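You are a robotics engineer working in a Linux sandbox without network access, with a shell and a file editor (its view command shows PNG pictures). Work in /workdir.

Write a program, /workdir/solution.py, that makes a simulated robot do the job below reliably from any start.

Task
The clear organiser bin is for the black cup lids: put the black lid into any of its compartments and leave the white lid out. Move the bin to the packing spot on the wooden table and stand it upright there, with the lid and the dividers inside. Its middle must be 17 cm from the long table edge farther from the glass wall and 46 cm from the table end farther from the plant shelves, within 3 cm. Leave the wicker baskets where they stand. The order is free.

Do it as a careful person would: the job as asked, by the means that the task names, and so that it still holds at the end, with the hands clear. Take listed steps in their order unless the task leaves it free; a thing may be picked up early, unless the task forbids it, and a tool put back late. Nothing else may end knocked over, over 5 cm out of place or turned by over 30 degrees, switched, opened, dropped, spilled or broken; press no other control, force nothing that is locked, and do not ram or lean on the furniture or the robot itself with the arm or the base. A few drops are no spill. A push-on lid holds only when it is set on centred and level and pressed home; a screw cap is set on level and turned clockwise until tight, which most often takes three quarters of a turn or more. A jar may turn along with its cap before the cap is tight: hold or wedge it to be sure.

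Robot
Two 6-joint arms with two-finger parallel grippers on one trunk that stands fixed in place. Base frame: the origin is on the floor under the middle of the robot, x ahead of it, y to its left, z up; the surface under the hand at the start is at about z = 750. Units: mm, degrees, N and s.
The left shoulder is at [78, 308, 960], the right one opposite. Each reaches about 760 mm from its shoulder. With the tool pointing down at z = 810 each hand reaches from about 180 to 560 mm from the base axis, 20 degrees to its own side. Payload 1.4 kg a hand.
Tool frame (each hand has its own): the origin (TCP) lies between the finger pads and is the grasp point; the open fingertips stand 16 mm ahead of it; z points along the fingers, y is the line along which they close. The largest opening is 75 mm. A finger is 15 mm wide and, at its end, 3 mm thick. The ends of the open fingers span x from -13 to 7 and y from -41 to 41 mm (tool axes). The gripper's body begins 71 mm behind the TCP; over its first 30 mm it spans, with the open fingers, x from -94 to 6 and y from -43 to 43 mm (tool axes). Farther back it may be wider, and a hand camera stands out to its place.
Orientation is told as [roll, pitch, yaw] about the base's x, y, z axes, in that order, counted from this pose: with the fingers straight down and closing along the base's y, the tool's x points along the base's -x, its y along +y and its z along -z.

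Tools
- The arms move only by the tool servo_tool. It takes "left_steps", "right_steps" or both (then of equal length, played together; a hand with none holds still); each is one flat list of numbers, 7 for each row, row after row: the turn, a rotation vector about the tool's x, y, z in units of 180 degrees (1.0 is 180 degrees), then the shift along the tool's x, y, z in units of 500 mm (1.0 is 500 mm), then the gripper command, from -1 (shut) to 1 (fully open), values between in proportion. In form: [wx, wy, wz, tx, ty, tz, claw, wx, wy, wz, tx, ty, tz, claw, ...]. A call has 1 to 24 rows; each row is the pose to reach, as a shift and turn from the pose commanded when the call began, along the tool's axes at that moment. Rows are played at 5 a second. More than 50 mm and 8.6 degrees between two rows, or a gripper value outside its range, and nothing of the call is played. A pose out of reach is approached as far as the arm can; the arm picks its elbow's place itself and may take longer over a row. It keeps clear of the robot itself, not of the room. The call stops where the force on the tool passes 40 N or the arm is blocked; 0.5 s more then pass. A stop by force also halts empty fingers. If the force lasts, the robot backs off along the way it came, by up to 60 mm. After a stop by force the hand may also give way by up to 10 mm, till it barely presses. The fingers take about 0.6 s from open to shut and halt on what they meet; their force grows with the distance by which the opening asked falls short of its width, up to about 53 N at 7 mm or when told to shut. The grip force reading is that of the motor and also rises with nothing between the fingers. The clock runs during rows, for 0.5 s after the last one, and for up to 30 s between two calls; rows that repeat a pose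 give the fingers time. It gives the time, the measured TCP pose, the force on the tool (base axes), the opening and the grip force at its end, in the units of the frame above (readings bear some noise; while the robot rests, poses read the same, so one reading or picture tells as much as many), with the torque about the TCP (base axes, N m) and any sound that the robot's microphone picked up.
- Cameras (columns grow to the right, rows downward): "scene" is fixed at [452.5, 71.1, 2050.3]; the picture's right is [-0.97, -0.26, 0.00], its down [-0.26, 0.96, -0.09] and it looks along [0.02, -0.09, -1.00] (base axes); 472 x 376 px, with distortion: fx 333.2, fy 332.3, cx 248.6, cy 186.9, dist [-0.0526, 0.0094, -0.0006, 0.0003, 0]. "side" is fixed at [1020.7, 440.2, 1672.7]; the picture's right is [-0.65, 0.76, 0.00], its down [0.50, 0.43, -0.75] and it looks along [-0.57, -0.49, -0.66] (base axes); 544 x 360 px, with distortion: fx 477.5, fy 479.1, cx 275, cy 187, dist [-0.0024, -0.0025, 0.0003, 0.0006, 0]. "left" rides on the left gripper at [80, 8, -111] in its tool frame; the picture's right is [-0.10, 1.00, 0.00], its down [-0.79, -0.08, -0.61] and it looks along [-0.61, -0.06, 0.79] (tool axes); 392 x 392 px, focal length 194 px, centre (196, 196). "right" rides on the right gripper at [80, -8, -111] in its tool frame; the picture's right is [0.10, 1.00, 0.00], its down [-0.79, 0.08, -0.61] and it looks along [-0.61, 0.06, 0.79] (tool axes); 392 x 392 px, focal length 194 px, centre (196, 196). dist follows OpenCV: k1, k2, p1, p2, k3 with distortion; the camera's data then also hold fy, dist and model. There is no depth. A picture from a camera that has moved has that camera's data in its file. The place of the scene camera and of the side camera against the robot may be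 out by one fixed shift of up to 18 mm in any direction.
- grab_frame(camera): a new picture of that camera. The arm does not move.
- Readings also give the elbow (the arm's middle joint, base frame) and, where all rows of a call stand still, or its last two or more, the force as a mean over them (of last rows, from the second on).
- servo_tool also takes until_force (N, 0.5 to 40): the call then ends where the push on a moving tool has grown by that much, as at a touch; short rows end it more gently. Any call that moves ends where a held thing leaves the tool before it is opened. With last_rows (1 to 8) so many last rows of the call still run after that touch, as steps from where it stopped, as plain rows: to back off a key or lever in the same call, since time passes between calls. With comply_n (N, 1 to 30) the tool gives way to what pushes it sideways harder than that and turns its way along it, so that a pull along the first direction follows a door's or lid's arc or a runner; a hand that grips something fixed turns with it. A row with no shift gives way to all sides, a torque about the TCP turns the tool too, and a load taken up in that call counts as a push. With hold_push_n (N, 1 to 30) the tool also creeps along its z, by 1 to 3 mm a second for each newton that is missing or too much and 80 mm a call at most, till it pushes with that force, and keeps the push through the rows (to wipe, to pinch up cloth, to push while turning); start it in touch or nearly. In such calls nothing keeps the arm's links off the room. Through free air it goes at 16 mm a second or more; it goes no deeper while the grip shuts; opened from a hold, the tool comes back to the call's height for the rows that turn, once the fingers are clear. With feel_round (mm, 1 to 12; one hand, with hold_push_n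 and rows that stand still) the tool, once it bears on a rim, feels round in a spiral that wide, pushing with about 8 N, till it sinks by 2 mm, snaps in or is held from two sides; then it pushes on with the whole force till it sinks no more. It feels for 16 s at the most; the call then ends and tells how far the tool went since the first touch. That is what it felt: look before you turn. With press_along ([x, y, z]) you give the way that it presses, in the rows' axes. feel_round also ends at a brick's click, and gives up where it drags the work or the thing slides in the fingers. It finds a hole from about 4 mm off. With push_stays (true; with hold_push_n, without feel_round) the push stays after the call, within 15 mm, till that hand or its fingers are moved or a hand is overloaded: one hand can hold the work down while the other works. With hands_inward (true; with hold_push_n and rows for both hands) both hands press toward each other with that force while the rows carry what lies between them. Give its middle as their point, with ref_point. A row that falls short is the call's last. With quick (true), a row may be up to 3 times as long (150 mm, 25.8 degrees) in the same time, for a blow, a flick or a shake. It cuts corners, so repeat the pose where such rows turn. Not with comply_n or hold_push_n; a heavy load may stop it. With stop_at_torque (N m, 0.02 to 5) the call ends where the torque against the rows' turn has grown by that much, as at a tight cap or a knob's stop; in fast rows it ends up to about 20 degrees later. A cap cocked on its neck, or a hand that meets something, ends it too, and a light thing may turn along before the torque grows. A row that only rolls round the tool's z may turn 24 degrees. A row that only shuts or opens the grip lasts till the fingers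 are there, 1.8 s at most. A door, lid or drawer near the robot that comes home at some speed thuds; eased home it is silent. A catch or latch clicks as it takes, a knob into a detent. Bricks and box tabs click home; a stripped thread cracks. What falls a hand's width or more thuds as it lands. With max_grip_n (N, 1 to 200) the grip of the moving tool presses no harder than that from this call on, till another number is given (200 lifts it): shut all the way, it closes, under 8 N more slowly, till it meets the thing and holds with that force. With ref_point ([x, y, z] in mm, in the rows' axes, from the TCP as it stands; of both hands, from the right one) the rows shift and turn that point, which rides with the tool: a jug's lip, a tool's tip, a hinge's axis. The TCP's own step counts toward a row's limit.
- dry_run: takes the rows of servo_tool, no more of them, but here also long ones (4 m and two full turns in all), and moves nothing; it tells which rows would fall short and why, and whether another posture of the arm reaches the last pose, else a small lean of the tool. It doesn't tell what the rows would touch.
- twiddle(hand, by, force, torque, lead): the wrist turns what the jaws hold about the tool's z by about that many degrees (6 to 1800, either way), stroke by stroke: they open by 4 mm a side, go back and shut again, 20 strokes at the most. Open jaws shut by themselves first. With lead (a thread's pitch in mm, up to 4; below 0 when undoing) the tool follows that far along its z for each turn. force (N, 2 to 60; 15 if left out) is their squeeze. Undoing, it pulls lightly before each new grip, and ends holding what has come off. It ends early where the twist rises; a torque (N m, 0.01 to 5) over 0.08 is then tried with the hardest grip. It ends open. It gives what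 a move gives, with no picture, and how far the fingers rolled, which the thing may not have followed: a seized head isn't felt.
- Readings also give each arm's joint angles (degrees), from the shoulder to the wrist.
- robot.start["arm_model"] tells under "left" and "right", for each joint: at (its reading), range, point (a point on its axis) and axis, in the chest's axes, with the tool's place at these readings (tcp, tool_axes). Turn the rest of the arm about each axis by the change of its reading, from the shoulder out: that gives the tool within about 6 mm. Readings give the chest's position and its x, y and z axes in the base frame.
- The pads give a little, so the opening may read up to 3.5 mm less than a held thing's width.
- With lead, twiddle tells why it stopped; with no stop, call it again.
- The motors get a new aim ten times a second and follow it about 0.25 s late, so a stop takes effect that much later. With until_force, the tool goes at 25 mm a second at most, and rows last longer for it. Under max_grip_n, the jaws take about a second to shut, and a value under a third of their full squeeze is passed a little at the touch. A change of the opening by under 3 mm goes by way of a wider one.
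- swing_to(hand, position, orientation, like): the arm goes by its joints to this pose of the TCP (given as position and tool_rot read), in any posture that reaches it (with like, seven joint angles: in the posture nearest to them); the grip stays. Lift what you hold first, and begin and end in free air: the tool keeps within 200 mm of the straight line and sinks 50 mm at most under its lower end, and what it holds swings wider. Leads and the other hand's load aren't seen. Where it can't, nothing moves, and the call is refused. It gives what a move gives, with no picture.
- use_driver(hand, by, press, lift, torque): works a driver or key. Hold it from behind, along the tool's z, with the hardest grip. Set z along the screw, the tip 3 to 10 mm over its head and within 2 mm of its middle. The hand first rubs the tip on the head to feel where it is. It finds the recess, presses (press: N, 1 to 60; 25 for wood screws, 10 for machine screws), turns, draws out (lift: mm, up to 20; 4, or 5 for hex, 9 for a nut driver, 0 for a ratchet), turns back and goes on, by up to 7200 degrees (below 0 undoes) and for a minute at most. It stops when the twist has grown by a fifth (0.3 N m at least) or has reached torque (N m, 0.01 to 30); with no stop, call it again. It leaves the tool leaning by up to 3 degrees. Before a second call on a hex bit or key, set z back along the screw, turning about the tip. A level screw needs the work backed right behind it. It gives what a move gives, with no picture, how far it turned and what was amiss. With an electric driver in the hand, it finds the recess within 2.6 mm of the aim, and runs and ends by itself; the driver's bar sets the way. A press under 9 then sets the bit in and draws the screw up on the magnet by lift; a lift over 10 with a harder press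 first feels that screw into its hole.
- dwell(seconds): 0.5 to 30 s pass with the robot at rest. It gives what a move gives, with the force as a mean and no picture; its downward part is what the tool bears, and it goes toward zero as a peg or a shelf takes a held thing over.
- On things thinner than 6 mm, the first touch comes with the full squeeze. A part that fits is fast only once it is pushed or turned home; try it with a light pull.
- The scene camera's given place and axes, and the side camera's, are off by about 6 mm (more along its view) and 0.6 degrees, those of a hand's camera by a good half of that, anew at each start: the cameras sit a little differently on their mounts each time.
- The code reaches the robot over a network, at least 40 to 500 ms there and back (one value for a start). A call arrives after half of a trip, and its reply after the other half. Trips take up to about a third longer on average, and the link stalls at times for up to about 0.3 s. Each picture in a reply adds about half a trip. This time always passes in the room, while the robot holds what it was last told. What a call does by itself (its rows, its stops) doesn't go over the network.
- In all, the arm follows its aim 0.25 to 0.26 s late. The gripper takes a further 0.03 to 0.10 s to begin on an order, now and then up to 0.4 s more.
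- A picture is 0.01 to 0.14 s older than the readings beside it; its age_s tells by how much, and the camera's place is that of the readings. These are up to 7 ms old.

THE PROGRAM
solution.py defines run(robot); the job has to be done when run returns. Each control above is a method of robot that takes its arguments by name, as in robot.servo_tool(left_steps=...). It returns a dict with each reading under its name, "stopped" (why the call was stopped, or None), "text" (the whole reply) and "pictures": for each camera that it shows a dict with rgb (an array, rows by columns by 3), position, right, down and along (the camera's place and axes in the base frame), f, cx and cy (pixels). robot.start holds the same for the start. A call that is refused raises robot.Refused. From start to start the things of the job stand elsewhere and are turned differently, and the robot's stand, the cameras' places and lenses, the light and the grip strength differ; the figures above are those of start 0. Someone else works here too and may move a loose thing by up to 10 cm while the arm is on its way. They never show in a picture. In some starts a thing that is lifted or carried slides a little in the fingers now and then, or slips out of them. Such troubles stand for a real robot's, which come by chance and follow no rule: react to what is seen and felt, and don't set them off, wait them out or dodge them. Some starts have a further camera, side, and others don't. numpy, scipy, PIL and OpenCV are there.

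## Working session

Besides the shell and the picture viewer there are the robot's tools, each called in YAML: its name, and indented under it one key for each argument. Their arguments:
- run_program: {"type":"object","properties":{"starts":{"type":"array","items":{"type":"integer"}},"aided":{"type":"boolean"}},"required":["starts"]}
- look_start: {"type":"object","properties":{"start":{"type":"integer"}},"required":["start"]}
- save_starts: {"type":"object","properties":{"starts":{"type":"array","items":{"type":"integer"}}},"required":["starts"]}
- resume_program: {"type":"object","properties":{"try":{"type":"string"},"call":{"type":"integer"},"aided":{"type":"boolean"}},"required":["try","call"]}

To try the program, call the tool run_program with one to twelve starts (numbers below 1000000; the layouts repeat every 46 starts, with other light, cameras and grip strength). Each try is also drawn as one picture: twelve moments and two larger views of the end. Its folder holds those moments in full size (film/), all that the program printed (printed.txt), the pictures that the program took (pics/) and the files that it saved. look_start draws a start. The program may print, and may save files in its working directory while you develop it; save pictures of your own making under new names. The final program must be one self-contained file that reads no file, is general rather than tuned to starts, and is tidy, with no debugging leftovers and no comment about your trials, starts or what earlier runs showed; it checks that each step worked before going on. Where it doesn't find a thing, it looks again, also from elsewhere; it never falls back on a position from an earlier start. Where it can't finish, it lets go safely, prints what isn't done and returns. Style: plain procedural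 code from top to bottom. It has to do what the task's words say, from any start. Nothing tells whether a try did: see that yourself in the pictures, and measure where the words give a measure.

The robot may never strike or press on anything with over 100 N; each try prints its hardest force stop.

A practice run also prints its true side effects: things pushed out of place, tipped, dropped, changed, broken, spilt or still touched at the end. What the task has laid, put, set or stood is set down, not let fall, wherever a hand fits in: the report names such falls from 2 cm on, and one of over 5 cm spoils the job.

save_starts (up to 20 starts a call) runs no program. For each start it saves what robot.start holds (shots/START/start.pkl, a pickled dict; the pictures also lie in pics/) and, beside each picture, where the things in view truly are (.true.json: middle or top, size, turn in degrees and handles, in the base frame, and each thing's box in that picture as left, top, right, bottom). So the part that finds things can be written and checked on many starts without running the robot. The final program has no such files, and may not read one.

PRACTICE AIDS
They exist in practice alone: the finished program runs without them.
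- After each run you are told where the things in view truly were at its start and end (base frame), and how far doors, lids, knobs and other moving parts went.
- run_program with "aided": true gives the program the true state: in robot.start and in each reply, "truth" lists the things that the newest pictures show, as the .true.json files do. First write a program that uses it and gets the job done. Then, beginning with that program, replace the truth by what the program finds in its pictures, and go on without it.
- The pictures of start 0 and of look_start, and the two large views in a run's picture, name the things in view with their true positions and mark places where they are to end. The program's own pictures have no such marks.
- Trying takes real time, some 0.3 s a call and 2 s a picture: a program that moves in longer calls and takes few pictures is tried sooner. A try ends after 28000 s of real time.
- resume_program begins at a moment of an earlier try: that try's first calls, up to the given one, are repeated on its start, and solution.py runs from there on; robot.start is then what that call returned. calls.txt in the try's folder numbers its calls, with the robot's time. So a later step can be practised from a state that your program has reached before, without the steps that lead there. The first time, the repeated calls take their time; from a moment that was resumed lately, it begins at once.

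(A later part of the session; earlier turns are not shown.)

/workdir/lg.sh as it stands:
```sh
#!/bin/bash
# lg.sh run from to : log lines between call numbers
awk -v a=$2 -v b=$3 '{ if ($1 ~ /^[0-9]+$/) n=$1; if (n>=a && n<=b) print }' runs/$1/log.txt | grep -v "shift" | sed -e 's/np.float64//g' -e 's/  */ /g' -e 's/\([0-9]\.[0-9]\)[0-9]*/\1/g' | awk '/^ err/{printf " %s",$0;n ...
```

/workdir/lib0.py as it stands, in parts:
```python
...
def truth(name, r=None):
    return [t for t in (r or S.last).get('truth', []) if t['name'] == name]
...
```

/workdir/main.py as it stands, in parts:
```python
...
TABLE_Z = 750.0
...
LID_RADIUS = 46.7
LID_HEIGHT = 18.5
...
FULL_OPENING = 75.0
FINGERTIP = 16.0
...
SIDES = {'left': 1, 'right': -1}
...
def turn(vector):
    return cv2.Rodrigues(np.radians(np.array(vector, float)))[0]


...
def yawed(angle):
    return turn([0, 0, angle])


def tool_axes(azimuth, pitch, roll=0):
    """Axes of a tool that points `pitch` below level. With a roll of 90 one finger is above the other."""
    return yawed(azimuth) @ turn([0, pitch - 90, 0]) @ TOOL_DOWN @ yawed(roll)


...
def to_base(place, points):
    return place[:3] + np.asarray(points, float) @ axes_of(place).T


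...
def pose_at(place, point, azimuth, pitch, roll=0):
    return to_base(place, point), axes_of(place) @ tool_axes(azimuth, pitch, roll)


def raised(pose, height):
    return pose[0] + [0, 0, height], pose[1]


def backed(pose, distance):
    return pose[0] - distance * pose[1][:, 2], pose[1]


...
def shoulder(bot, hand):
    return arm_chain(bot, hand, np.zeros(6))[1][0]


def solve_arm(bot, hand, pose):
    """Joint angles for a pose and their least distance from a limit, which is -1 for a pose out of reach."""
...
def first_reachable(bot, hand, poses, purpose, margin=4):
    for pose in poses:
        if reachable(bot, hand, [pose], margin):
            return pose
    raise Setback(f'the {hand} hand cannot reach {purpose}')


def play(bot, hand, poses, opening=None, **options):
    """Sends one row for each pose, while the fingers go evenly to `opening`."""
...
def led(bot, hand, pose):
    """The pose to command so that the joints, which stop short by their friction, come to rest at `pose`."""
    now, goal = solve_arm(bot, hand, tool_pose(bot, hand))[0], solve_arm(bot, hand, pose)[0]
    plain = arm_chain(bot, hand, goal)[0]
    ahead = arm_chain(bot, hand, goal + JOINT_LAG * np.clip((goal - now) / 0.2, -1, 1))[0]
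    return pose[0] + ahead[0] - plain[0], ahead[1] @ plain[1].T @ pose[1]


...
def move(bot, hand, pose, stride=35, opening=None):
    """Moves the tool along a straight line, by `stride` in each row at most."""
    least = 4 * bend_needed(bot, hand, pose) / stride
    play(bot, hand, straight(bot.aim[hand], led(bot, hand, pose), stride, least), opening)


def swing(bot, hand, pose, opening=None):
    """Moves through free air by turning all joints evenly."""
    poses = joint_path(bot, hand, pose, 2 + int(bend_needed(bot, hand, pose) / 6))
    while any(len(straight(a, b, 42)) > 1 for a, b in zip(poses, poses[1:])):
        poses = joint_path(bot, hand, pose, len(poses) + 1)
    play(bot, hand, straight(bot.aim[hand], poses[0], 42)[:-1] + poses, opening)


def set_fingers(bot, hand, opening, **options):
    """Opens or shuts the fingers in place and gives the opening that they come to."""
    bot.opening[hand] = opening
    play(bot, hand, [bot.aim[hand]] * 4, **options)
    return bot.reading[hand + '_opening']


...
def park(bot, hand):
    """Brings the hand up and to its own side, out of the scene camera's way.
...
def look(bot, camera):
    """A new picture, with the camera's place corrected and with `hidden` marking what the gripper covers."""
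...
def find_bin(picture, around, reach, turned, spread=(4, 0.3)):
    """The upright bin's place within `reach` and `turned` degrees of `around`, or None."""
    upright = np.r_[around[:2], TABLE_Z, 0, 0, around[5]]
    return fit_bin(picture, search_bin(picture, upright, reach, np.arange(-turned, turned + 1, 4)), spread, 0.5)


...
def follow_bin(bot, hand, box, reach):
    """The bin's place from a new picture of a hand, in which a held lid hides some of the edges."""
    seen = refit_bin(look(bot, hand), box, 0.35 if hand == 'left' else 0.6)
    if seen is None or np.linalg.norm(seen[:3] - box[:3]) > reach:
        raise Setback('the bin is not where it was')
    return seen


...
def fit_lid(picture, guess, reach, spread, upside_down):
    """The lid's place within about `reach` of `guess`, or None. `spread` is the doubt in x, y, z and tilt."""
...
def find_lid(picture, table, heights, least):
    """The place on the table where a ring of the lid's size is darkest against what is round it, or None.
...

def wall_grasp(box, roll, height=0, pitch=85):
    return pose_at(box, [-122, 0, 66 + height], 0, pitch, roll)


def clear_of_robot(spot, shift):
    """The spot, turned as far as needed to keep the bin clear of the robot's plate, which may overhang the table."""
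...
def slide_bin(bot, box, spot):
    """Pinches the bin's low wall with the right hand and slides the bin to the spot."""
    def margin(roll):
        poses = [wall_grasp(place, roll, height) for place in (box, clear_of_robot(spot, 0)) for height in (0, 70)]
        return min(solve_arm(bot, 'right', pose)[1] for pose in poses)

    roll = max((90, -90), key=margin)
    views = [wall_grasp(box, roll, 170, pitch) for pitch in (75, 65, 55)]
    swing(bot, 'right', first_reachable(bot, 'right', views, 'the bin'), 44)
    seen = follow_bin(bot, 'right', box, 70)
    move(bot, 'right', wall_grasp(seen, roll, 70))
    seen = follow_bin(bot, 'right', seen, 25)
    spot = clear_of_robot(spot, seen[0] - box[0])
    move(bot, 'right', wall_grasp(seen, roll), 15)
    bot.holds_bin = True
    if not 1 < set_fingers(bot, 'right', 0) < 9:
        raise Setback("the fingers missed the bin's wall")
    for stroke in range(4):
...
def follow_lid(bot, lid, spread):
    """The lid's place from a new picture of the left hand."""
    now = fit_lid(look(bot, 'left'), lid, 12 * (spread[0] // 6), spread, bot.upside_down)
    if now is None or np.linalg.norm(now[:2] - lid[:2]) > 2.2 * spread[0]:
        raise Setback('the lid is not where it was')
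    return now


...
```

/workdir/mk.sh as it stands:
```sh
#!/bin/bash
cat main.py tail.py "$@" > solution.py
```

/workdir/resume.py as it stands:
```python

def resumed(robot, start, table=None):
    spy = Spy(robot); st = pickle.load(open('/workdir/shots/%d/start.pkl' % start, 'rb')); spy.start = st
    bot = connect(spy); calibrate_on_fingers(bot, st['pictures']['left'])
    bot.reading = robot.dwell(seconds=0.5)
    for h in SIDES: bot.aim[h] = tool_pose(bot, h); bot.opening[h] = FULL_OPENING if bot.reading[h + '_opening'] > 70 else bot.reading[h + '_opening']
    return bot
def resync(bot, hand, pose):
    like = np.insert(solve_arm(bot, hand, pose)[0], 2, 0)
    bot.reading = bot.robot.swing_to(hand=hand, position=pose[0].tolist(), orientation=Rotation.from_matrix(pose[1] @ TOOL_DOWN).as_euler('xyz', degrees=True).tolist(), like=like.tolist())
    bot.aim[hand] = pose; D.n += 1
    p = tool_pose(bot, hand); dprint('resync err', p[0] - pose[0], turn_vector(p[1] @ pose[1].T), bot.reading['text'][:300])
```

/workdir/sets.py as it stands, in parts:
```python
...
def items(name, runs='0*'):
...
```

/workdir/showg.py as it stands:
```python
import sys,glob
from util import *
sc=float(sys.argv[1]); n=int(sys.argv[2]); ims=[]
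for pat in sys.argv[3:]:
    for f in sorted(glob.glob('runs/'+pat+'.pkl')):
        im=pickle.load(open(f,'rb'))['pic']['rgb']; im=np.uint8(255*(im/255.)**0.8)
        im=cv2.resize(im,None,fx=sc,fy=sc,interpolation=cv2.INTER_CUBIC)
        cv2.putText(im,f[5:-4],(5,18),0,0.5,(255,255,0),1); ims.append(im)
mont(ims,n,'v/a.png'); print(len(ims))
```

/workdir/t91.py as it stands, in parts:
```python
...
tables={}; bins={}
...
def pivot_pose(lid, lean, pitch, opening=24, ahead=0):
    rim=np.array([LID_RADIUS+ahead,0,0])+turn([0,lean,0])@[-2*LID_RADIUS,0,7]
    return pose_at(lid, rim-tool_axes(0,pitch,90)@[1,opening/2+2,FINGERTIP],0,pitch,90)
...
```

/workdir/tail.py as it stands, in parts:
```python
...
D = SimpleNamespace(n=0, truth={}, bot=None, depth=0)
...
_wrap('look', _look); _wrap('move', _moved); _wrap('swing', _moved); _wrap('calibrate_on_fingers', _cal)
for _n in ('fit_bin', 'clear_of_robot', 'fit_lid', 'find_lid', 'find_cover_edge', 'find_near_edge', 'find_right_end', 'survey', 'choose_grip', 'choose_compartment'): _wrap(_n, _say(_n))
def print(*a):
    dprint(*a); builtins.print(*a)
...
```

```bash
cd /workdir && cat > t92.py <<'E'
exec(open('t91.py').read().split("if __name__")[0])
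R=[]
for x in (330,380):
  for y in (260,330,400):
    for yaw in (-15,-25,-35):
      ms=[];mr=[]
      for k,table in sorted(tables.items(),key=lambda kv:kv[0][::-1]):
        if k[:2] in ((230,-710),(180,-660),(230,-660),(230,-610),(280,-660)): continue
        box=np.r_[to_base(table,(x,y,0)),0,0,table[5]+yaw]
        lid=np.r_[to_base(box,(-162,0,0)),0,0,box[5]]
        P=[backed(pivot_pose(lid,0,72),60)]+[pivot_pose(lid,62*s,72-44*s,24,30*s) for s in (0,.5,1)]
        ms.append(round(min(solve_arm(bot,'left',p)[1] for p in P)))
        box[:3]=to_base(box,(40,0,0))
        mr.append(round(max(min(solve_arm(bot,'right',backed(wall_grasp(box,roll,0,78),d))[1] for d in (0,70)) for roll in (90,-90))))
      print(x,y,yaw,ms,mr)
E
python t92.py
```

```text
330 260 -15 [-1, -1, -1, -1, -1, -1, 27, -1, 30] [39, 34, 45, 36, -1, -1, -1, -1, -1]
330 260 -25 [-1, -1, -1, -1, -1, 4, 33, 35, 37] [43, 33, 43, 32, -1, -1, -1, -1, -1]
330 260 -35 [-1, -1, -1, -1, 37, 38, 41, 46, 46] [42, 29, 39, 26, -1, -1, -1, -1, -1]
330 330 -15 [-1, -1, -1, -1, 17, 21, 28, 30, 30] [41, 36, 43, 33, -1, -1, -1, -1, -1]
330 330 -25 [-1, -1, 23, -1, 33, 37, 32, 37, 37] [44, 32, 40, 28, -1, -1, -1, -1, -1]
330 330 -35 [-1, -1, 44, 18, 41, 46, 38, 47, 38] [41, 27, 36, 21, -1, -1, -1, -1, -1]
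330 400 -15 [-1, -1, 33, -1, 28, 30, 27, 30, 30] [44, 34, 40, 28, -1, -1, -1, -1, -1]
330 400 -25 [-1, -1, 47, 39, 33, 37, 32, 37, 34] [41, 30, 36, 22, -1, -1, -1, -1, -1]
330 400 -35 [32, -1, 43, 37, 41, 45, 21, 33, 21] [38, 24, 31, 11, -1, -1, -1, -1, -1]
380 260 -15 [-1, -1, -1, -1, -1, -1, 30, -1, 31] [36, 26, 41, 26, -1, -1, -1, -1, -1]
380 260 -25 [-1, -1, -1, -1, 4, -1, 37, 36, 41] [40, 21, 38, 20, -1, -1, -1, -1, -1]
380 260 -35 [-1, -1, -1, -1, 38, 39, 46, 49, 51] [37, 9, 34, 0, -1, -1, -1, -1, -1]
380 330 -15 [-1, -1, -1, -1, 21, 22, 30, 33, 34] [42, 27, 39, 23, -1, -1, -1, -1, -1]
380 330 -25 [-1, -1, -1, -1, 37, 40, 37, 42, 43] [39, 21, 35, 14, -1, -1, -1, -1, -1]
380 330 -35 [-1, -1, 37, -1, 46, 51, 38, 50, 40] [35, 8, 30, -1, -1, -1, -1, -1, -1]
380 400 -15 [-1, -1, 26, -1, 30, 34, 30, 34, 35] [40, 25, 35, 15, -1, -1, -1, -1, -1]
380 400 -25 [-1, -1, 45, 18, 37, 42, 34, 43, 34] [37, 17, 30, -1, -1, -1, -1, -1, -1]
380 400 -35 [15, -1, 39, 34, 45, 47, 21, 35, 23] [32, -1, 24, -1, -1, -1, -1, -1, -1]
```

```bash
cd /workdir && cat > t92.py <<'E'
exec(open('t91.py').read().split("if __name__")[0])
def pivot_pose(lid, az, lean, pitch, opening=24, ahead=0):
    rim=np.array([LID_RADIUS+ahead,0,0])+turn([0,lean,0])@[-2*LID_RADIUS,0,7]
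    return pose_at(lid, rim-tool_axes(az,pitch,90)@[1,opening/2+2,FINGERTIP],az,pitch,90)
for x,y,yaw in ((170,460,0),(170,380,0),(170,300,0),(190,300,10),(170,240,0),(190,250,10)):
    for az in (0,15,30,45):
      ms=[];mr=[]
      for k,table in sorted(tables.items(),key=lambda kv:kv[0][::-1]):
        if k[:2] in ((230,-710),(180,-660),(230,-660),(230,-610),(280,-660)): continue
        box=np.r_[to_base(table,(x,y,0)),0,0,table[5]+yaw]
        lid=np.r_[to_base(box,(0,227,0)),0,0,box[5]-90]
        P=[backed(pivot_pose(lid,az,0,68),60)]+[pivot_pose(lid,az,62*s,68-38*s,24,30*s) for s in (0,.5,1)]
        ms.append(round(min(solve_arm(bot,'left',p)[1] for p in P)))
        box[:3]=to_base(box,(0,-40,0))
        mr.append(round(max(min(solve_arm(bot,'right',backed(wall_grasp(box,roll,0,85),d))[1] for d in (0,70)) for roll in (90,-90))))
      print(x,y,yaw,az,ms,mr)
E
python t92.py
```

```text
170 460 0 0 [-1, -1, -1, -1, -1, -1, -1, -1, -1] [19, 40, 30, 39, 33, 28, 32, 28, 26]
170 460 0 15 [-1, -1, -1, -1, -1, -1, -1, -1, -1] [19, 40, 30, 39, 33, 28, 32, 28, 26]
170 460 0 30 [15, 5, -1, -1, -1, -1, -1, -1, -1] [19, 40, 30, 39, 33, 28, 32, 28, 26]
170 460 0 45 [34, 23, 13, 10, -1, -1, -1, -1, -1] [19, 40, 30, 39, 33, 28, 32, 28, 26]
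170 380 0 0 [-1, -1, -1, -1, -1, -1, -1, -1, -1] [25, 39, 20, 40, 30, 23, 33, 26, 28]
170 380 0 15 [5, -1, -1, -1, -1, 1, -1, -1, -1] [25, 39, 20, 40, 30, 23, 33, 26, 28]
170 380 0 30 [24, 13, 13, 2, 6, 6, -1, -1, -1] [25, 39, 20, 40, 30, 23, 33, 26, 28]
170 380 0 45 [40, 31, 29, 21, 15, 13, -1, 2, -1] [25, 39, 20, 40, 30, 23, 33, 26, 28]
170 300 0 0 [-1, -1, -1, -1, 15, 3, -1, -1, -1] [37, 37, 22, 39, 24, 14, 31, 21, 24]
170 300 0 15 [12, 2, 3, -1, 17, 19, -1, 8, -1] [37, 37, 22, 39, 24, 14, 31, 21, 24]
170 300 0 30 [29, 20, 22, 11, 24, 24, 1, 12, 1] [37, 37, 22, 39, 24, 14, 31, 21, 24]
170 300 0 45 [42, 36, 39, 29, 33, 32, 11, 20, 9] [37, 37, 22, 39, 24, 14, 31, 21, 24]
190 300 10 0 [9, -1, 1, -1, 16, 18, -1, 7, -1] [37, 34, 32, 38, 13, -1, 24, 4, 14]
190 300 10 15 [27, 17, 20, 8, 22, 22, 0, 10, -1] [37, 34, 32, 38, 13, -1, 24, 4, 14]
190 300 10 30 [40, 33, 37, 26, 32, 30, 10, 18, 7] [37, 34, 32, 38, 13, -1, 24, 4, 14]
190 300 10 45 [51, 44, 49, 41, 35, 40, 20, 28, 17] [37, 34, 32, 38, 13, -1, 24, 4, 14]
170 240 0 0 [-1, -1, -1, -1, 18, 8, 6, 4, -1] [37, 34, 30, 39, 16, 2, 27, 13, 20]
170 240 0 15 [16, 6, 9, -1, 31, 28, 8, 21, 10] [37, 34, 30, 39, 16, 2, 27, 13, 20]
170 240 0 30 [33, 23, 27, 17, 38, 38, 14, 26, 14] [37, 34, 30, 39, 16, 2, 27, 13, 20]
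170 240 0 45 [44, 8, 41, 34, 44, 47, 24, 34, 22] [37, 34, 30, 39, 16, 2, 27, 13, 20]
190 250 10 0 [12, 3, 6, -1, 28, 26, 5, 18, 7] [35, 30, 38, 36, -1, -1, 20, -1, 4]
190 250 10 15 [30, 20, 24, 13, 34, 34, 11, 22, 11] [35, 30, 38, 36, -1, -1, 20, -1, 4]
190 250 10 30 [41, 32, 38, 30, 44, 42, 21, 30, 18] [35, 30, 38, 36, -1, -1, 20, -1, 4]
190 250 10 45 [44, 15, 50, 43, 35, 40, 32, 40, 28] [35, 30, 38, 36, -1, -1, 20, -1, 4]
```

```bash
cd /workdir && python - <<'E'
s=open('main.py').read()
def rep(a,b):
    global s
    assert s.count(a)==1,a
    s=s.replace(a,b)
rep('''def wall_grasp(box, roll, height=0, pitch=85):
    return pose_at(box, [-122, 0, 66 + height], 0, pitch, roll)
''','''def wall_grasp(box, pitch, roll):
    return pose_at(box, [-122, 0, 66], 0, pitch, roll)


def choose_wall_grasp(bot, places):
    """The steepest pitch, and the better roll, with which the right arm has room at the bin in these places."""
    def margin(way):
        poses = [backed(wall_grasp(place, *way), distance) for place in places for distance in (0, 70)]
        return min(solve_arm(bot, 'right', pose)[1] for pose in poses)

    ways = [max(((pitch, 90), (pitch, -90)), key=margin) for pitch in (85, 78, 70, 62)]
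    return max(ways, key=lambda way: min(margin(way), 12))
''')
rep('''    def margin(roll):
        poses = [wall_grasp(place, roll, height) for place in (box, clear_of_robot(spot, 0)) for height in (0, 70)]
        return min(solve_arm(bot, 'right', pose)[1] for pose in poses)

    roll = max((90, -90), key=margin)
    views = [wall_grasp(box, roll, 170, pitch) for pitch in (75, 65, 55)]
    swing(bot, 'right', first_reachable(bot, 'right', views, 'the bin'), 44)
    seen = follow_bin(bot, 'right', box, 70)
    move(bot, 'right', wall_grasp(seen, roll, 70))
    seen = follow_bin(bot, 'right', seen, 25)
    spot = clear_of_robot(spot, seen[0] - box[0])
    move(bot, 'right', wall_grasp(seen, roll), 15)
    bot.holds_bin = True
    if not 1 < set_fingers(bot, 'right', 0) < 9:
''','''    pitch, roll = choose_wall_grasp(bot, [box, clear_of_robot(spot, 0)])
    views = [raised(wall_grasp(box, view_pitch, roll), 170) for view_pitch in (75, 65, 55, 45)]
    swing(bot, 'right', first_reachable(bot, 'right', views, 'the bin'), 44)
    seen = follow_bin(bot, 'right', box, 70)
    pitch = choose_wall_grasp(bot, [seen, clear_of_robot(spot, 0)], [roll])[0]
    move(bot, 'right', backed(wall_grasp(seen, pitch, roll), 70))
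    seen = follow_bin(bot, 'right', seen, 25)
    spot = clear_of_robot(spot, seen[0] - box[0])
    move(bot, 'right', wall_grasp(seen, pitch, roll), 15)
    bot.holds_bin = True
    if not 1 < set_fingers(bot, 'right', 0) < 12:
''')
rep('''def choose_wall_grasp(bot, places):
    """The steepest pitch, and the better roll, with which the right arm has room at the bin in these places."""''','''def choose_wall_grasp(bot, places, rolls):
    """The steepest pitch, and the best of the rolls, with which the right arm has room at the bin in these places."""''')
rep('''    ways = [max(((pitch, 90), (pitch, -90)), key=margin) for pitch in (85, 78, 70, 62)]''','''    ways = [max(product([pitch], rolls), key=margin) for pitch in (85, 78, 70, 62)]''')
rep('''    pitch, roll = choose_wall_grasp(bot, [box, clear_of_robot(spot, 0)])
''','''    roll = choose_wall_grasp(bot, [box, clear_of_robot(spot, 0)], [90, -90])[1]
''')
open('main.py','w').write(s)
E
sed -i "s/'choose_grip', 'choose_compartment'/'choose_grip', 'choose_compartment', 'choose_wall_grasp'/" tail.py
sed -n 74,82p runs/046_start400/calls.txt; grep -n "survey" runs/046_start400/log.txt
cat > rec.py <<'E'

WORK_SPOT = (175.0, 280.0, 0.0)
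def top_pose(lid, heading, height):
    return backed(pose_at(np.r_[lid[:5], heading], [0, 0, LID_HEIGHT + height], 0, 58, 90), FINGERTIP)

def see_lid_on_table(bot, table, lid):
    views = [backed(pose_at(lid, [0, 0, 0], azimuth, pitch, 90), distance)
             for pitch, distance in ((60, 230), (50, 260)) for azimuth in (-40, -20, 0, -60)]
    swing(bot, 'left', first_reachable(bot, 'left', views, 'a view of the lid'), FULL_OPENING)
    picture = look(bot, 'left')
    lid = find_lid(picture, table, TABLE_Z + np.arange(-30, 31, 15), 0.75)
    return fit_lid(picture, lid, 12, (20, 20, 20, 3), False)

def lever_pose(lid, lean, pitch, opening, ahead, az=35, z=7):
    rim = np.array([LID_RADIUS + ahead, 0, 0]) + turn([0, lean, 0]) @ [-2 * LID_RADIUS, 0, z]
    return pose_at(lid, rim - tool_axes(az, pitch, 90) @ [-3, opening / 2 + 2, FINGERTIP], az, pitch, 90)
E
cat > y1.py <<'E'

def run(robot):
    bot = resumed(robot, 400); bot.opening['left'] = FULL_OPENING
    table = np.array(TABLE); bot.table_yaw = table[5]
    for h in SIDES:
        azimuth = bot.table_yaw + 75 * SIDES[h]
        resync(bot, h, (np.r_[shoulder(bot, h)[:2], 1020] + yawed(azimuth) @ [300, 0, 0], tool_axes(azimuth, 75)))
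    middle = np.r_[to_base(table, [300, 420, 0]), table[3:]]
    box = find_bin(look(bot, 'scene'), middle, 380, 32)
    slide_bin(bot, box, np.r_[to_base(table, WORK_SPOT), table[3:]])
    park(bot, 'right')
    picture = look(bot, 'scene')
    box = find_bin(picture, middle, 380, 32)
    lid0 = find_lid(picture, table, [TABLE_Z], 0.72)
    lid = see_lid_on_table(bot, table, lid0)
    goal = to_base(box, [0, 255, 0]) + lid[:3] - lid0[:3]
    heading = table[5] - 45
    swing(bot, 'left', top_pose(lid, heading, 70), 0)
    lid = follow_lid(bot, lid, (12, 12, 12, 2.5))
    for _ in range(8):
        way = np.r_[goal[:2] - lid[:2], 0, 0, 0, 0]
        if np.linalg.norm(way) < 12: break
        move(bot, 'left', top_pose(lid, heading, 14), 15)
        lid = follow_lid(bot, lid, (7, 7, 5, 1))
        move(bot, 'left', top_pose(lid, heading, -5), 8)
        lid = lid + way * min(1, 120 / np.linalg.norm(way))
        move(bot, 'left', top_pose(lid, heading, -5), 14)
        move(bot, 'left', top_pose(lid, heading, 25), 15)
        lid = follow_lid(bot, lid, (20, 20, 5, 1.5))
    move(bot, 'left', top_pose(lid, heading, 80), 15)
    look(bot, 'left'); look(bot, 'scene')
E
echo "TABLE = $(grep survey runs/046_start400/log.txt | sed -e 's/.*\[ */[/' -e 's/ *\]/]/' -e 's/  */, /g')" > tb.py; cat tb.py; ./mk.sh resume.py rec.py y1.py tb.py
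```

```text
74 142.2 s dry_run
75 144.9 s servo_tool
76 150.6 s servo_tool
77 152.2 s servo_tool
78 153.3 s swing_to
79 153.7 s grab_frame
80 157.9 s dry_run
81 163.6 s servo_tool
82 165.2 s servo_tool
20:    10 survey [ 613.4 -374.8  750.     0.     0.    45.2]
TABLE = [613.4, -374.8, 750., 0., 0., 45.2]
```

save_starts:
  starts: [400]

```text
shots/400: start.pkl, pics/000_scene.true.json, pics/000_right.true.json, pics/000_left.true.json, pics/000_side.true.json
```

resume_program:
  try: "046_start400"
  call: 78
  aided: true

```text
start 400: the program ran to its end; ended at 244 s after 49 calls; force stops 0; side effects: none; picture: runs/049_start400/film.png
truly, at the start (base frame, mm): cup lid middle [247.0, 488.0, 863.0], turned -45.0 degrees; clear organiser bin middle [541.0, 122.0, 838.0], turned -45.0 degrees; wooden table top [438.0, 438.0, 750.0], turned -45.0 degrees; large basket lid middle [247.0, 601.0, 849.0], turned -45.0 degrees; large lidded basket middle [247.0, 601.0, 797.0], turned -45.0 degrees; cup lid middle [56.0, 467.0, 759.0], turned -45.0 degrees; medium basket lid middle [163.0, 1039.0, 844.0], turned -45.0 degrees; small lidded basket middle [157.0, 1045.0, 888.0], turned -39.0 degrees; short divider middle [582.0, 78.0, 818.0], turned 45.0 degrees; medium lidded basket middle [163.0, 1039.0, 795.0], turned -45.0 degrees; long divider middle [537.0, 119.0, 818.0], turned -45.0 degrees
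truly, at the end (base frame, mm): cup lid middle [381.0, 132.0, 759.0], turned 164.0 degrees; clear organiser bin middle [555.0, -54.0, 838.0], turned -42.0 degrees; wooden table top [438.0, 438.0, 750.0], turned -45.0 degrees; short divider middle [509.0, -15.0, 818.0], turned 48.0 degrees; long divider middle [551.0, -58.0, 818.0], turned -42.0 degrees; short divider middle [598.0, -96.0, 818.0], turned 48.0 degrees
```

```bash
cd /workdir && ./lg.sh 049_start400 8 60; ls runs/049_start400/*.pkl | xargs -n1 basename | tr '\n' ' '; tail -3 runs/049_start400/calls.txt
```

```text
 8 fit_bin [413.5 69.8 758. 0.7 2.3 45. ]
 8 clear_of_robot [538. -53.3 750. 0. 0. 45.2]
 8 choose_wall_grasp (85, 90)
 9 170s move right 3 p [327.3, -24.6, 895.4] F [3.9, 3.6, 1.7] open 43.8 0.0 q [38 24 95 57 88 83]   err [-1.3 -2. -0.7] [-0.1 -0.2 0.1]
 10 fit_bin [418.5 68.7 759.4 0.9 2.5 44.5]
 10 clear_of_robot [538. -53.3 750. 0. 0. 45.2]
 11 179s move right 5 p [333.9, -18.0, 828.3] F [2.7, 2.1, 0.6] open 43.8 0.0 q [ 38 31 101 44 88 84]   err [-0.6 -0. 0.5] [-0.1 -0.3 0.3]
 12 181s set_fingers right 4 p [333.6, -18.4, 828.1] F [1.2, 0.6, 2.1] open 2.8 54.6 q [ 38 31 101 44 87 84] 
 13 fit_bin [409.1 67.6 747.1 0. -0. 44.5]
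 15 186s slide_bin right 12 p [463.3, -134.5, 827.2] F [-9.5, 0.0, -2.6] open 2.8 55.2 q [16 45 78 55 85 59] 
 TRUE clear organiser bin [549.0, -43.0, 838.0] yaw -42.0 tilt 0 [750.0, 926.0]
 16 fit_bin [533.3 -41.6 746.8 0.1 0. 48.2]
 18 188s slide_bin right 1 p [468.7, -145.4, 827.0] F [-6.9, 0.1, -1.8] open 2.9 55.0 q [14 46 77 55 85 57] 
 TRUE clear organiser bin [554.0, -54.0, 838.0] yaw -42.0 tilt 0 [750.0, 926.0]
 19 fit_bin [538.9 -53. 746.4 0.1 0. 48.2]
 20 190s let_go_of_bin right 1 p [469.1, -144.8, 827.2] F [-5.4, -0.3, -1.2] open 2.8 55.3 q [14 46 77 55 85 57] 
 21 193s set_fingers right 4 p [468.7, -144.1, 827.5] F [-0.6, 0.3, 0.3] open 39.7 0.0 q [14 45 77 55 85 57] 
 22 194s move right 4 p [465.5, -151.7, 882.6] F [-4.1, 0.0, -2.7] open 39.7 0.1 q [13 42 71 66 85 56]   err [-1.7 -2.1 -4.6] [-0.2 0.6 -0.3]
 24 197s move right 5 p [465.2, -152.1, 994.9] F [2.5, 1.2, -2.3] open 39.7 0.1 q [13 31 63 74 84 56]   err [-0.3 -0.4 -5.1] [-0.1 0.2 -0.3]
 25 200s swing right 10 p [324.5, -446.5, 1018.4] F [4.4, -1.1, 2.0] open 74.8 0.0 q [-29 3 92 70 90 1]   err [ 4.3 2.5 -1.6] [ 0.4 0.3 -0.2]
 26 swing_to right [ 2.1 1.1 -1.3]
 27 fit_bin [539.1 -52.9 746.3 0.1 -0. 48.3]
 27 find_lid [314. 322.8 750. 0. 0. 45.2]
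 28 dry first_reachable left hand would fall short: row 7 (row 7: joint 6 at its end (1 is at the shoulder); short by 19.0 mm and 136.0 degrees; no clear posture reaches the 
 29 dry first_reachable left hand would fall short: row 7 (row 7: joint 6 at its end (1 is at the shoulder); short by 26.0 mm and 175.0 degrees; another posture of the arm re
 31 212s swing left 24 p [261.1, 312.3, 957.8] F [3.1, 0.6, 1.2] open 74.9 0.0 q [ 16 -10 121 66 114 1] 
 32 214s swing left 5 p [234.6, 240.8, 948.4] F [1.0, 0.6, 1.8] open 74.9 0.1 q [ 45 -13 128 65 119 0]   err [ 1.7 -0.4 -0.8] [-0.6 0.4 0.1]
 33 find_lid [336.6 334.2 750. 0. 0. 45.2]
 33 fit_lid [340.5 335. 748.8 1.2 1. 45.2]
 34 219s swing left 9 p [332.9, 332.9, 850.3] F [-1.2, 0.4, -0.9] open 8.0 0.0 q [ 4 -14 157 6 94 -87]   err [-0.8 0.1 -0.7] [ 0.3 0.1 -0.1]
 35 fit_lid [330.8 329. 743.6 2.1 1.3 45.2]
 36 222s move left 5 p [322.4, 326.4, 789.8] F [-0.4, 1.7, 3.3] open 0.0 0.1 q [ 7 3 165 -18 96 -85]   err [-1. -0.9 -0. ] [-0.1 0.4 -0.1]
 37 fit_lid [330.7 327. 745.7 2.1 1.4 45.2]
 38 225s move left 4 p [333.5, 326.1, 781.5] F [-0.2, 1.7, 4.8] open 0.0 0.1 q [ 8 10 166 -29 96 -84]   err [10.6 0.1 8.6] [ 0.2 -2.9 0.2]
 39 228s move left 9 p [360.0, 209.7, 783.5] F [-1.6, 2.9, 5.7] open 0.0 0.1 q [ 34 19 148 -15 111 -61]   err [11.1 0.9 10.6] [ 0.7 -3.4 0.7]
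 40 229s move left 3 p [350.3, 206.7, 802.6] F [0.1, 0.1, -2.7] open 0.0 0.0 q [ 35 12 147 -4 109 -60]   err [ 0.7 -1. -0.3] [-0. -0.1 0.2]
 TRUE black [366.0, 210.0, 759.0] yaw 164.0 tilt 0 [750.0, 769.0]
 TRUE black [56.0, 467.0, 759.0] yaw -45.0 tilt 0 [750.0, 769.0]
 41 fit_lid [367.6 213.3 748.1 1.8 1.3 45.2]
 42 233s move left 2 p [359.2, 211.3, 793.4] F [-1.9, 0.6, 2.0] open 0.0 0.1 q [ 33 15 146 -7 108 -62]   err [-1. -0.5 -0.9] [0.1 0.1 0.1]
 TRUE black [366.0, 210.0, 759.0] yaw 164.0 tilt 0 [750.0, 769.0]
 TRUE black [56.0, 467.0, 759.0] yaw -45.0 tilt 0 [750.0, 769.0]
 43 fit_lid [367.8 214.2 747.7 1.8 1.3 45.2]
 44 236s move left 3 p [369.0, 208.9, 783.5] F [-2.7, 1.2, 6.8] open 0.0 0.2 q [ 32 19 147 -15 108 -62]   err [ 9. -4.4 8.6] [-0.7 -2.6 -0. ]
 45 238s move left 7 p [375.6, 128.9, 785.0] F [-1.8, 3.9, 3.8] open 0.0 0.0 q [ 44 27 131 -1 114 -50]   err [ 8. -0.1 10.1] [ 0.4 -2.4 0.7]
 46 240s move left 3 p [368.7, 128.4, 804.3] F [0.9, -0.8, -2.5] open 0.0 0.1 q [ 45 22 130 6 112 -50]   err [ 0.4 0.4 -0.6] [ 0.1 -0.1 0.1]
 TRUE black [381.0, 132.0, 759.0] yaw 164.0 tilt 0 [750.0, 769.0]
 47 fit_lid [383.9 135. 749.8 1.7 1.3 45.2]
 48 243s move left 4 p [379.4, 133.2, 859.9] F [-0.3, 0.7, -3.0] open 0.0 0.1 q [ 43 14 125 18 112 -52]   err [ 1.6 1.6 -2.1] [-0. -0. 0.]

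g005_scene.pkl g008_right.pkl g010_right.pkl g013_scene.pkl g016_scene.pkl g019_scene.pkl g027_scene.pkl g033_left.pkl g035_left.pkl g037_left.pkl g041_left.pkl g043_left.pkl g047_left.pkl g049_left.pkl g050_scene.pkl 125 243.1 s servo_tool
126 243.5 s grab_frame
127 244.1 s grab_frame
```

View /workdir/runs/049_start400/film.png

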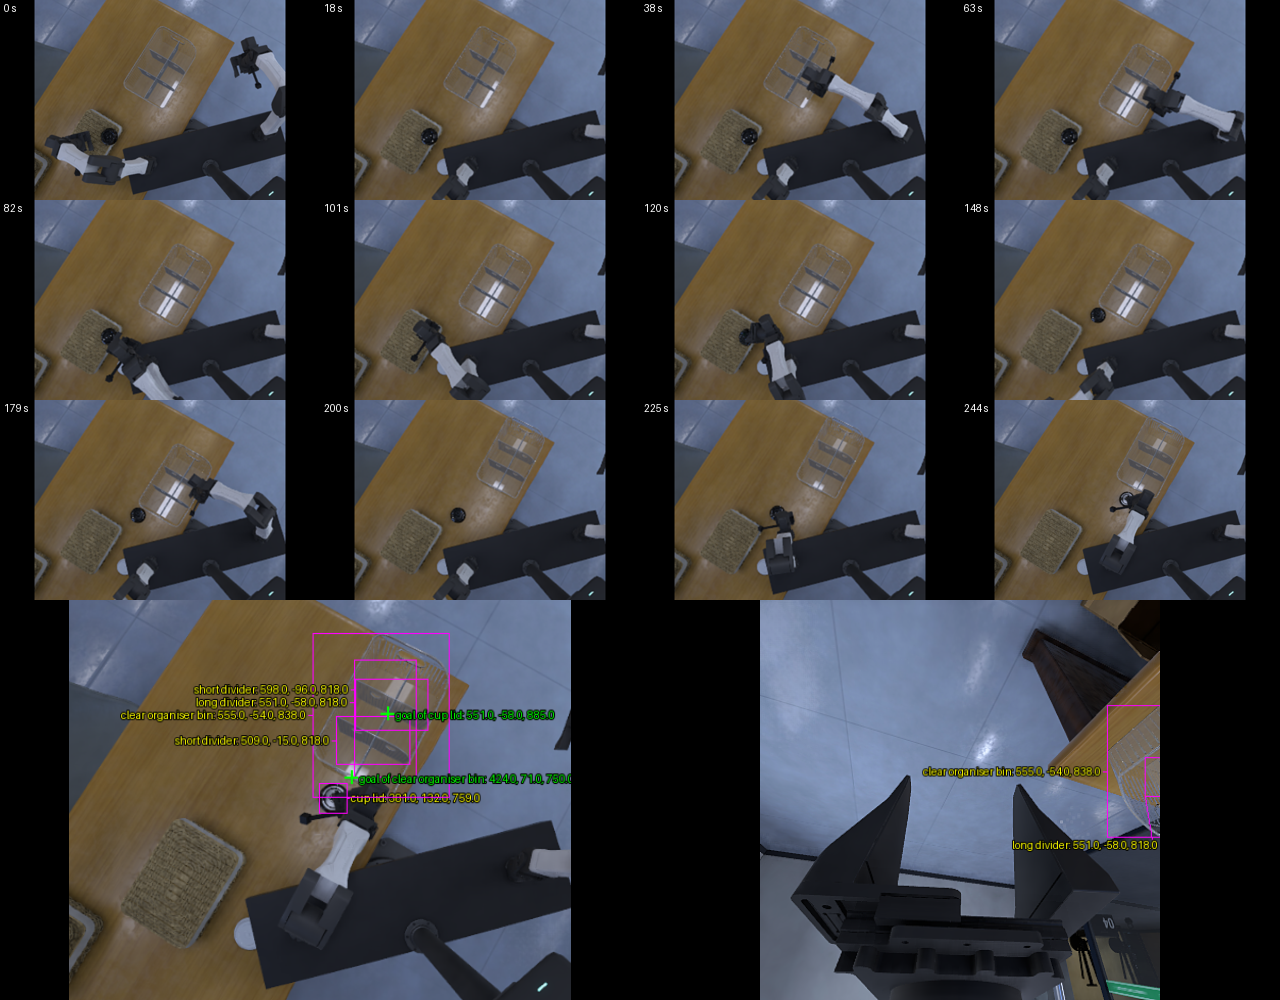

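```bash
cd /workdir && cat > y2.py <<'E'

def run(robot):
    bot = resumed(robot, 400); bot.opening['left'] = 0
    D.truth['white'] = dict(centre=[56, 467, 759])
    table = np.array(TABLE); bot.table_yaw = table[5]
    lid = np.array([383.9, 135., 749.8, 1.7, 1.3, 48 - 90.])
    lid = follow_lid(bot, lid, (12, 12, 8, 2))
    w, p0, p1, top = 14, 68, 30, 62
    move(bot, 'left', raised(lever_pose(lid, 0, p0, w, -15), 45), 15, w)
    lid = follow_lid(bot, lid, (7, 7, 5, 1))
    move(bot, 'left', raised(lever_pose(lid, 0, p0, w, -10), 12), 10)
    lid = follow_lid(bot, lid, (5, 5, 4, 1))
    move(bot, 'left', lever_pose(lid, 0, p0, w, -6), 5)
    look(bot, 'left')
    move(bot, 'left', lever_pose(lid, 0, p0, w, 40), 6)
    look(bot, 'left')
    for part in range(4):
        shares = (part * 4 + np.arange(1, 5)) / 16
        play(bot, 'left', [led(bot, 'left', lever_pose(lid, top * s, p0 + (p1 - p0) * s, w, 40 + 30 * s)) for s in shares])
        look(bot, 'left')
    set_fingers(bot, 'left', 55)
    look(bot, 'left'); look(bot, 'scene')
E
./mk.sh resume.py rec.py y2.py tb.py
```

```text
(no output)
```

resume_program:
  try: "049_start400"
  call: 127
  aided: true

```text
start 400: the program ran to its end; ended at 270 s after 21 calls; force stops 0; side effects: organiser is still touched; picture: runs/050_start400/film.png
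truly, at the start (base frame, mm): cup lid middle [247.0, 488.0, 863.0], turned -45.0 degrees; clear organiser bin middle [541.0, 122.0, 838.0], turned -45.0 degrees; wooden table top [438.0, 438.0, 750.0], turned -45.0 degrees; large basket lid middle [247.0, 601.0, 849.0], turned -45.0 degrees; large lidded basket middle [247.0, 601.0, 797.0], turned -45.0 degrees; cup lid middle [56.0, 467.0, 759.0], turned -45.0 degrees; medium basket lid middle [163.0, 1039.0, 844.0], turned -45.0 degrees; small lidded basket middle [157.0, 1045.0, 888.0], turned -39.0 degrees; short divider middle [582.0, 78.0, 818.0], turned 45.0 degrees; medium lidded basket middle [163.0, 1039.0, 795.0], turned -45.0 degrees; long divider middle [537.0, 119.0, 818.0], turned -45.0 degrees
truly, at the end (base frame, mm): cup lid middle [403.0, 115.0, 759.0], turned 168.0 degrees; clear organiser bin middle [582.0, -75.0, 838.0], turned -39.0 degrees; wooden table top [438.0, 438.0, 750.0], turned -45.0 degrees; short divider middle [535.0, -38.0, 818.0], turned 51.0 degrees; long divider middle [579.0, -79.0, 818.0], turned -39.0 degrees; short divider middle [628.0, -114.0, 818.0], turned 51.0 degrees
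```

```bash
cd /workdir && ./lg.sh 050_start400 0 60; python showg.py 1 5 '050_start400/g0*left'
```

```text
 TRUE clear organiser bin [554.0, -55.0, 838.0] yaw -42.0 tilt 0 [750.0, 926.0]
 TRUE black [379.0, 135.0, 759.0] yaw 164.0 tilt 0 [750.0, 769.0]
 1 fit_lid [382.8 141.4 748.8 2.4 0.8 -42. ]
 2 248s move left 6 p [325.4, 185.7, 819.0] F [0.4, -1.6, -1.4] open 14.0 0.0 q [ 38 7 142 13 102 -61]   err [ 2. -0.8 3.9] [-0.6 -0.4 0.1]
 TRUE large lidded basket [248.0, 601.0, 797.0] yaw -45.0 tilt 0 [750.0, 845.0]
 TRUE large basket lid [248.0, 601.0, 849.0] yaw -45.0 tilt 0 [845.0, 853.0]
 3 fit_lid [383.4 142.3 747.4 2.6 0.9 -42. ]
 4 251s move left 4 p [328.7, 181.6, 785.8] F [0.4, 0.1, 2.8] open 14.0 0.1 q [ 38 15 143 4 102 -61]   err [ 1. -2.4 5.2] [-0.6 -0.3 -0.1]
 5 fit_lid [381.9 139.5 748. 2.5 0.8 -42. ]
 6 253s move left 3 p [331.4, 174.0, 773.3] F [-0.2, 0.2, -0.5] open 14.0 0.0 q [ 39 19 142 2 103 -60]   err [ 2.3 -4.6 4.4] [-0.6 -0.3 0.1]
 8 256s move left 8 p [357.4, 151.9, 770.1] F [-3.5, 3.0, 2.3] open 14.0 0.1 q [ 40 26 131 8 103 -60]   err [-5.9 4. 3. ] [1. 1.2 0.2]
 TRUE black [402.0, 116.0, 760.0] yaw 167.0 tilt 0 [750.0, 769.0]
 10 259s run left 4 p [361.7, 145.8, 787.4] F [-0.9, 2.0, -1.4] open 14.1 0.1 q [ 42 22 136 0 109 -59] 
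 TRUE black [403.0, 114.0, 764.0] yaw 168.0 tilt 6 [748.0, 780.0]
 12 261s run left 4 p [385.2, 122.9, 811.6] F [1.6, -0.7, -2.7] open 14.2 0.0 q [ 45 21 138 -12 114 -60] 
 TRUE black [403.0, 115.0, 759.0] yaw 168.0 tilt 0 [750.0, 769.0]
 14 264s run left 4 p [399.0, 109.6, 824.8] F [-2.0, 2.3, 2.6] open 14.1 0.0 q [ 47 23 138 -21 120 -62] 
 TRUE clear organiser bin [557.0, -57.0, 838.0] yaw -42.0 tilt 0 [750.0, 926.0]
 16 266s run left 4 p [421.6, 89.3, 831.9] F [-3.2, 4.1, 2.2] open 14.0 0.0 q [ 48 30 137 -36 125 -68] 
 TRUE clear organiser bin [572.0, -69.0, 838.0] yaw -40.0 tilt 0 [750.0, 926.0]
 18 269s set_fingers left 4 p [421.6, 88.7, 830.6] F [-1.6, 3.8, 0.2] open 54.2 0.0 q [ 48 30 136 -36 125 -68] 
 TRUE clear organiser bin [582.0, -75.0, 838.0] yaw -39.0 tilt 0 [750.0, 926.0]

10
```

View /workdir/v/a.png

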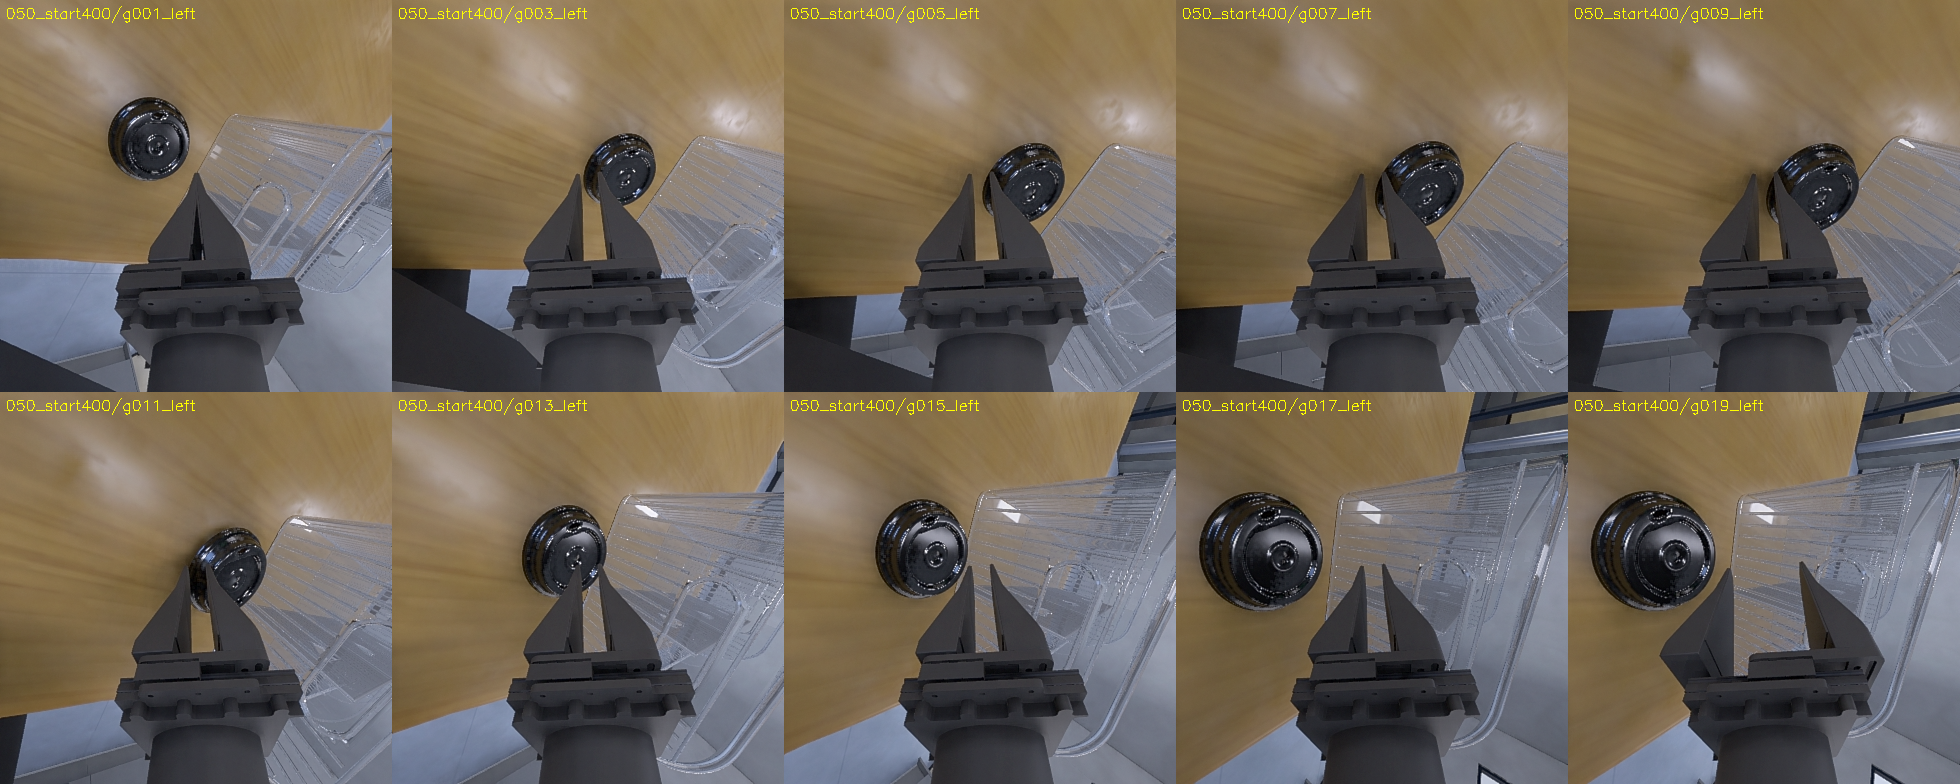

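```bash
cd /workdir && cat > y2.py <<'E'

def run(robot):
    bot = resumed(robot, 400); bot.opening['left'] = 0
    D.truth['white'] = dict(centre=[56, 467, 759])
    table = np.array(TABLE); bot.table_yaw = table[5]
    lid = np.array([383.9, 135., 749.8, 1.7, 1.3, 48 - 90.])
    resync(bot, 'left', raised(bot.aim['left'], 5))
    lid = follow_lid(bot, lid, (12, 12, 8, 2))
    w, p0, p1, top, push, more = 14, 76, 35, 62, 50, 12
    move(bot, 'left', raised(lever_pose(lid, 0, p0, w, -15), 45), 15, w)
    lid = follow_lid(bot, lid, (7, 7, 5, 1))
    move(bot, 'left', raised(lever_pose(lid, 0, p0, w, -10), 12), 10)
    lid = follow_lid(bot, lid, (5, 5, 4, 1))
    move(bot, 'left', lever_pose(lid, 0, p0, w, -8, z=0), 5)
    look(bot, 'left')
    move(bot, 'left', lever_pose(lid, 0, p0, w, push, z=0), 6)
    look(bot, 'left')
    for part in range(6):
        shares = (part * 3 + np.arange(1, 4)) / 18
        play(bot, 'left', [led(bot, 'left', lever_pose(lid, top * s, p0 + (p1 - p0) * s, w, push + more * s, z=3)) for s in shares])
        look(bot, 'left')
    set_fingers(bot, 'left', 45)
    look(bot, 'left'); look(bot, 'scene')
E
./mk.sh resume.py rec.py y2.py tb.py
```

```text
(no output)
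```

resume_program:
  try: "049_start400"
  call: 127
  aided: true

```text
start 400: the program ran to its end; ended at 278 s after 28 calls; force stops 0; side effects: organiser is still touched; picture: runs/051_start400/film.png
truly, at the start (base frame, mm): cup lid middle [247.0, 488.0, 863.0], turned -45.0 degrees; clear organiser bin middle [541.0, 122.0, 838.0], turned -45.0 degrees; wooden table top [438.0, 438.0, 750.0], turned -45.0 degrees; large basket lid middle [247.0, 601.0, 849.0], turned -45.0 degrees; large lidded basket middle [247.0, 601.0, 797.0], turned -45.0 degrees; cup lid middle [56.0, 467.0, 759.0], turned -45.0 degrees; medium basket lid middle [163.0, 1039.0, 844.0], turned -45.0 degrees; small lidded basket middle [157.0, 1045.0, 888.0], turned -39.0 degrees; short divider middle [582.0, 78.0, 818.0], turned 45.0 degrees; medium lidded basket middle [163.0, 1039.0, 795.0], turned -45.0 degrees; long divider middle [537.0, 119.0, 818.0], turned -45.0 degrees
truly, at the end (base frame, mm): cup lid middle [401.0, 108.0, 759.0], turned 167.0 degrees; clear organiser bin middle [572.0, -69.0, 838.0], turned -40.0 degrees; wooden table top [438.0, 438.0, 750.0], turned -45.0 degrees; short divider middle [525.0, -32.0, 818.0], turned 50.0 degrees; long divider middle [569.0, -73.0, 818.0], turned -40.0 degrees; short divider middle [617.0, -109.0, 818.0], turned 50.0 degrees
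```

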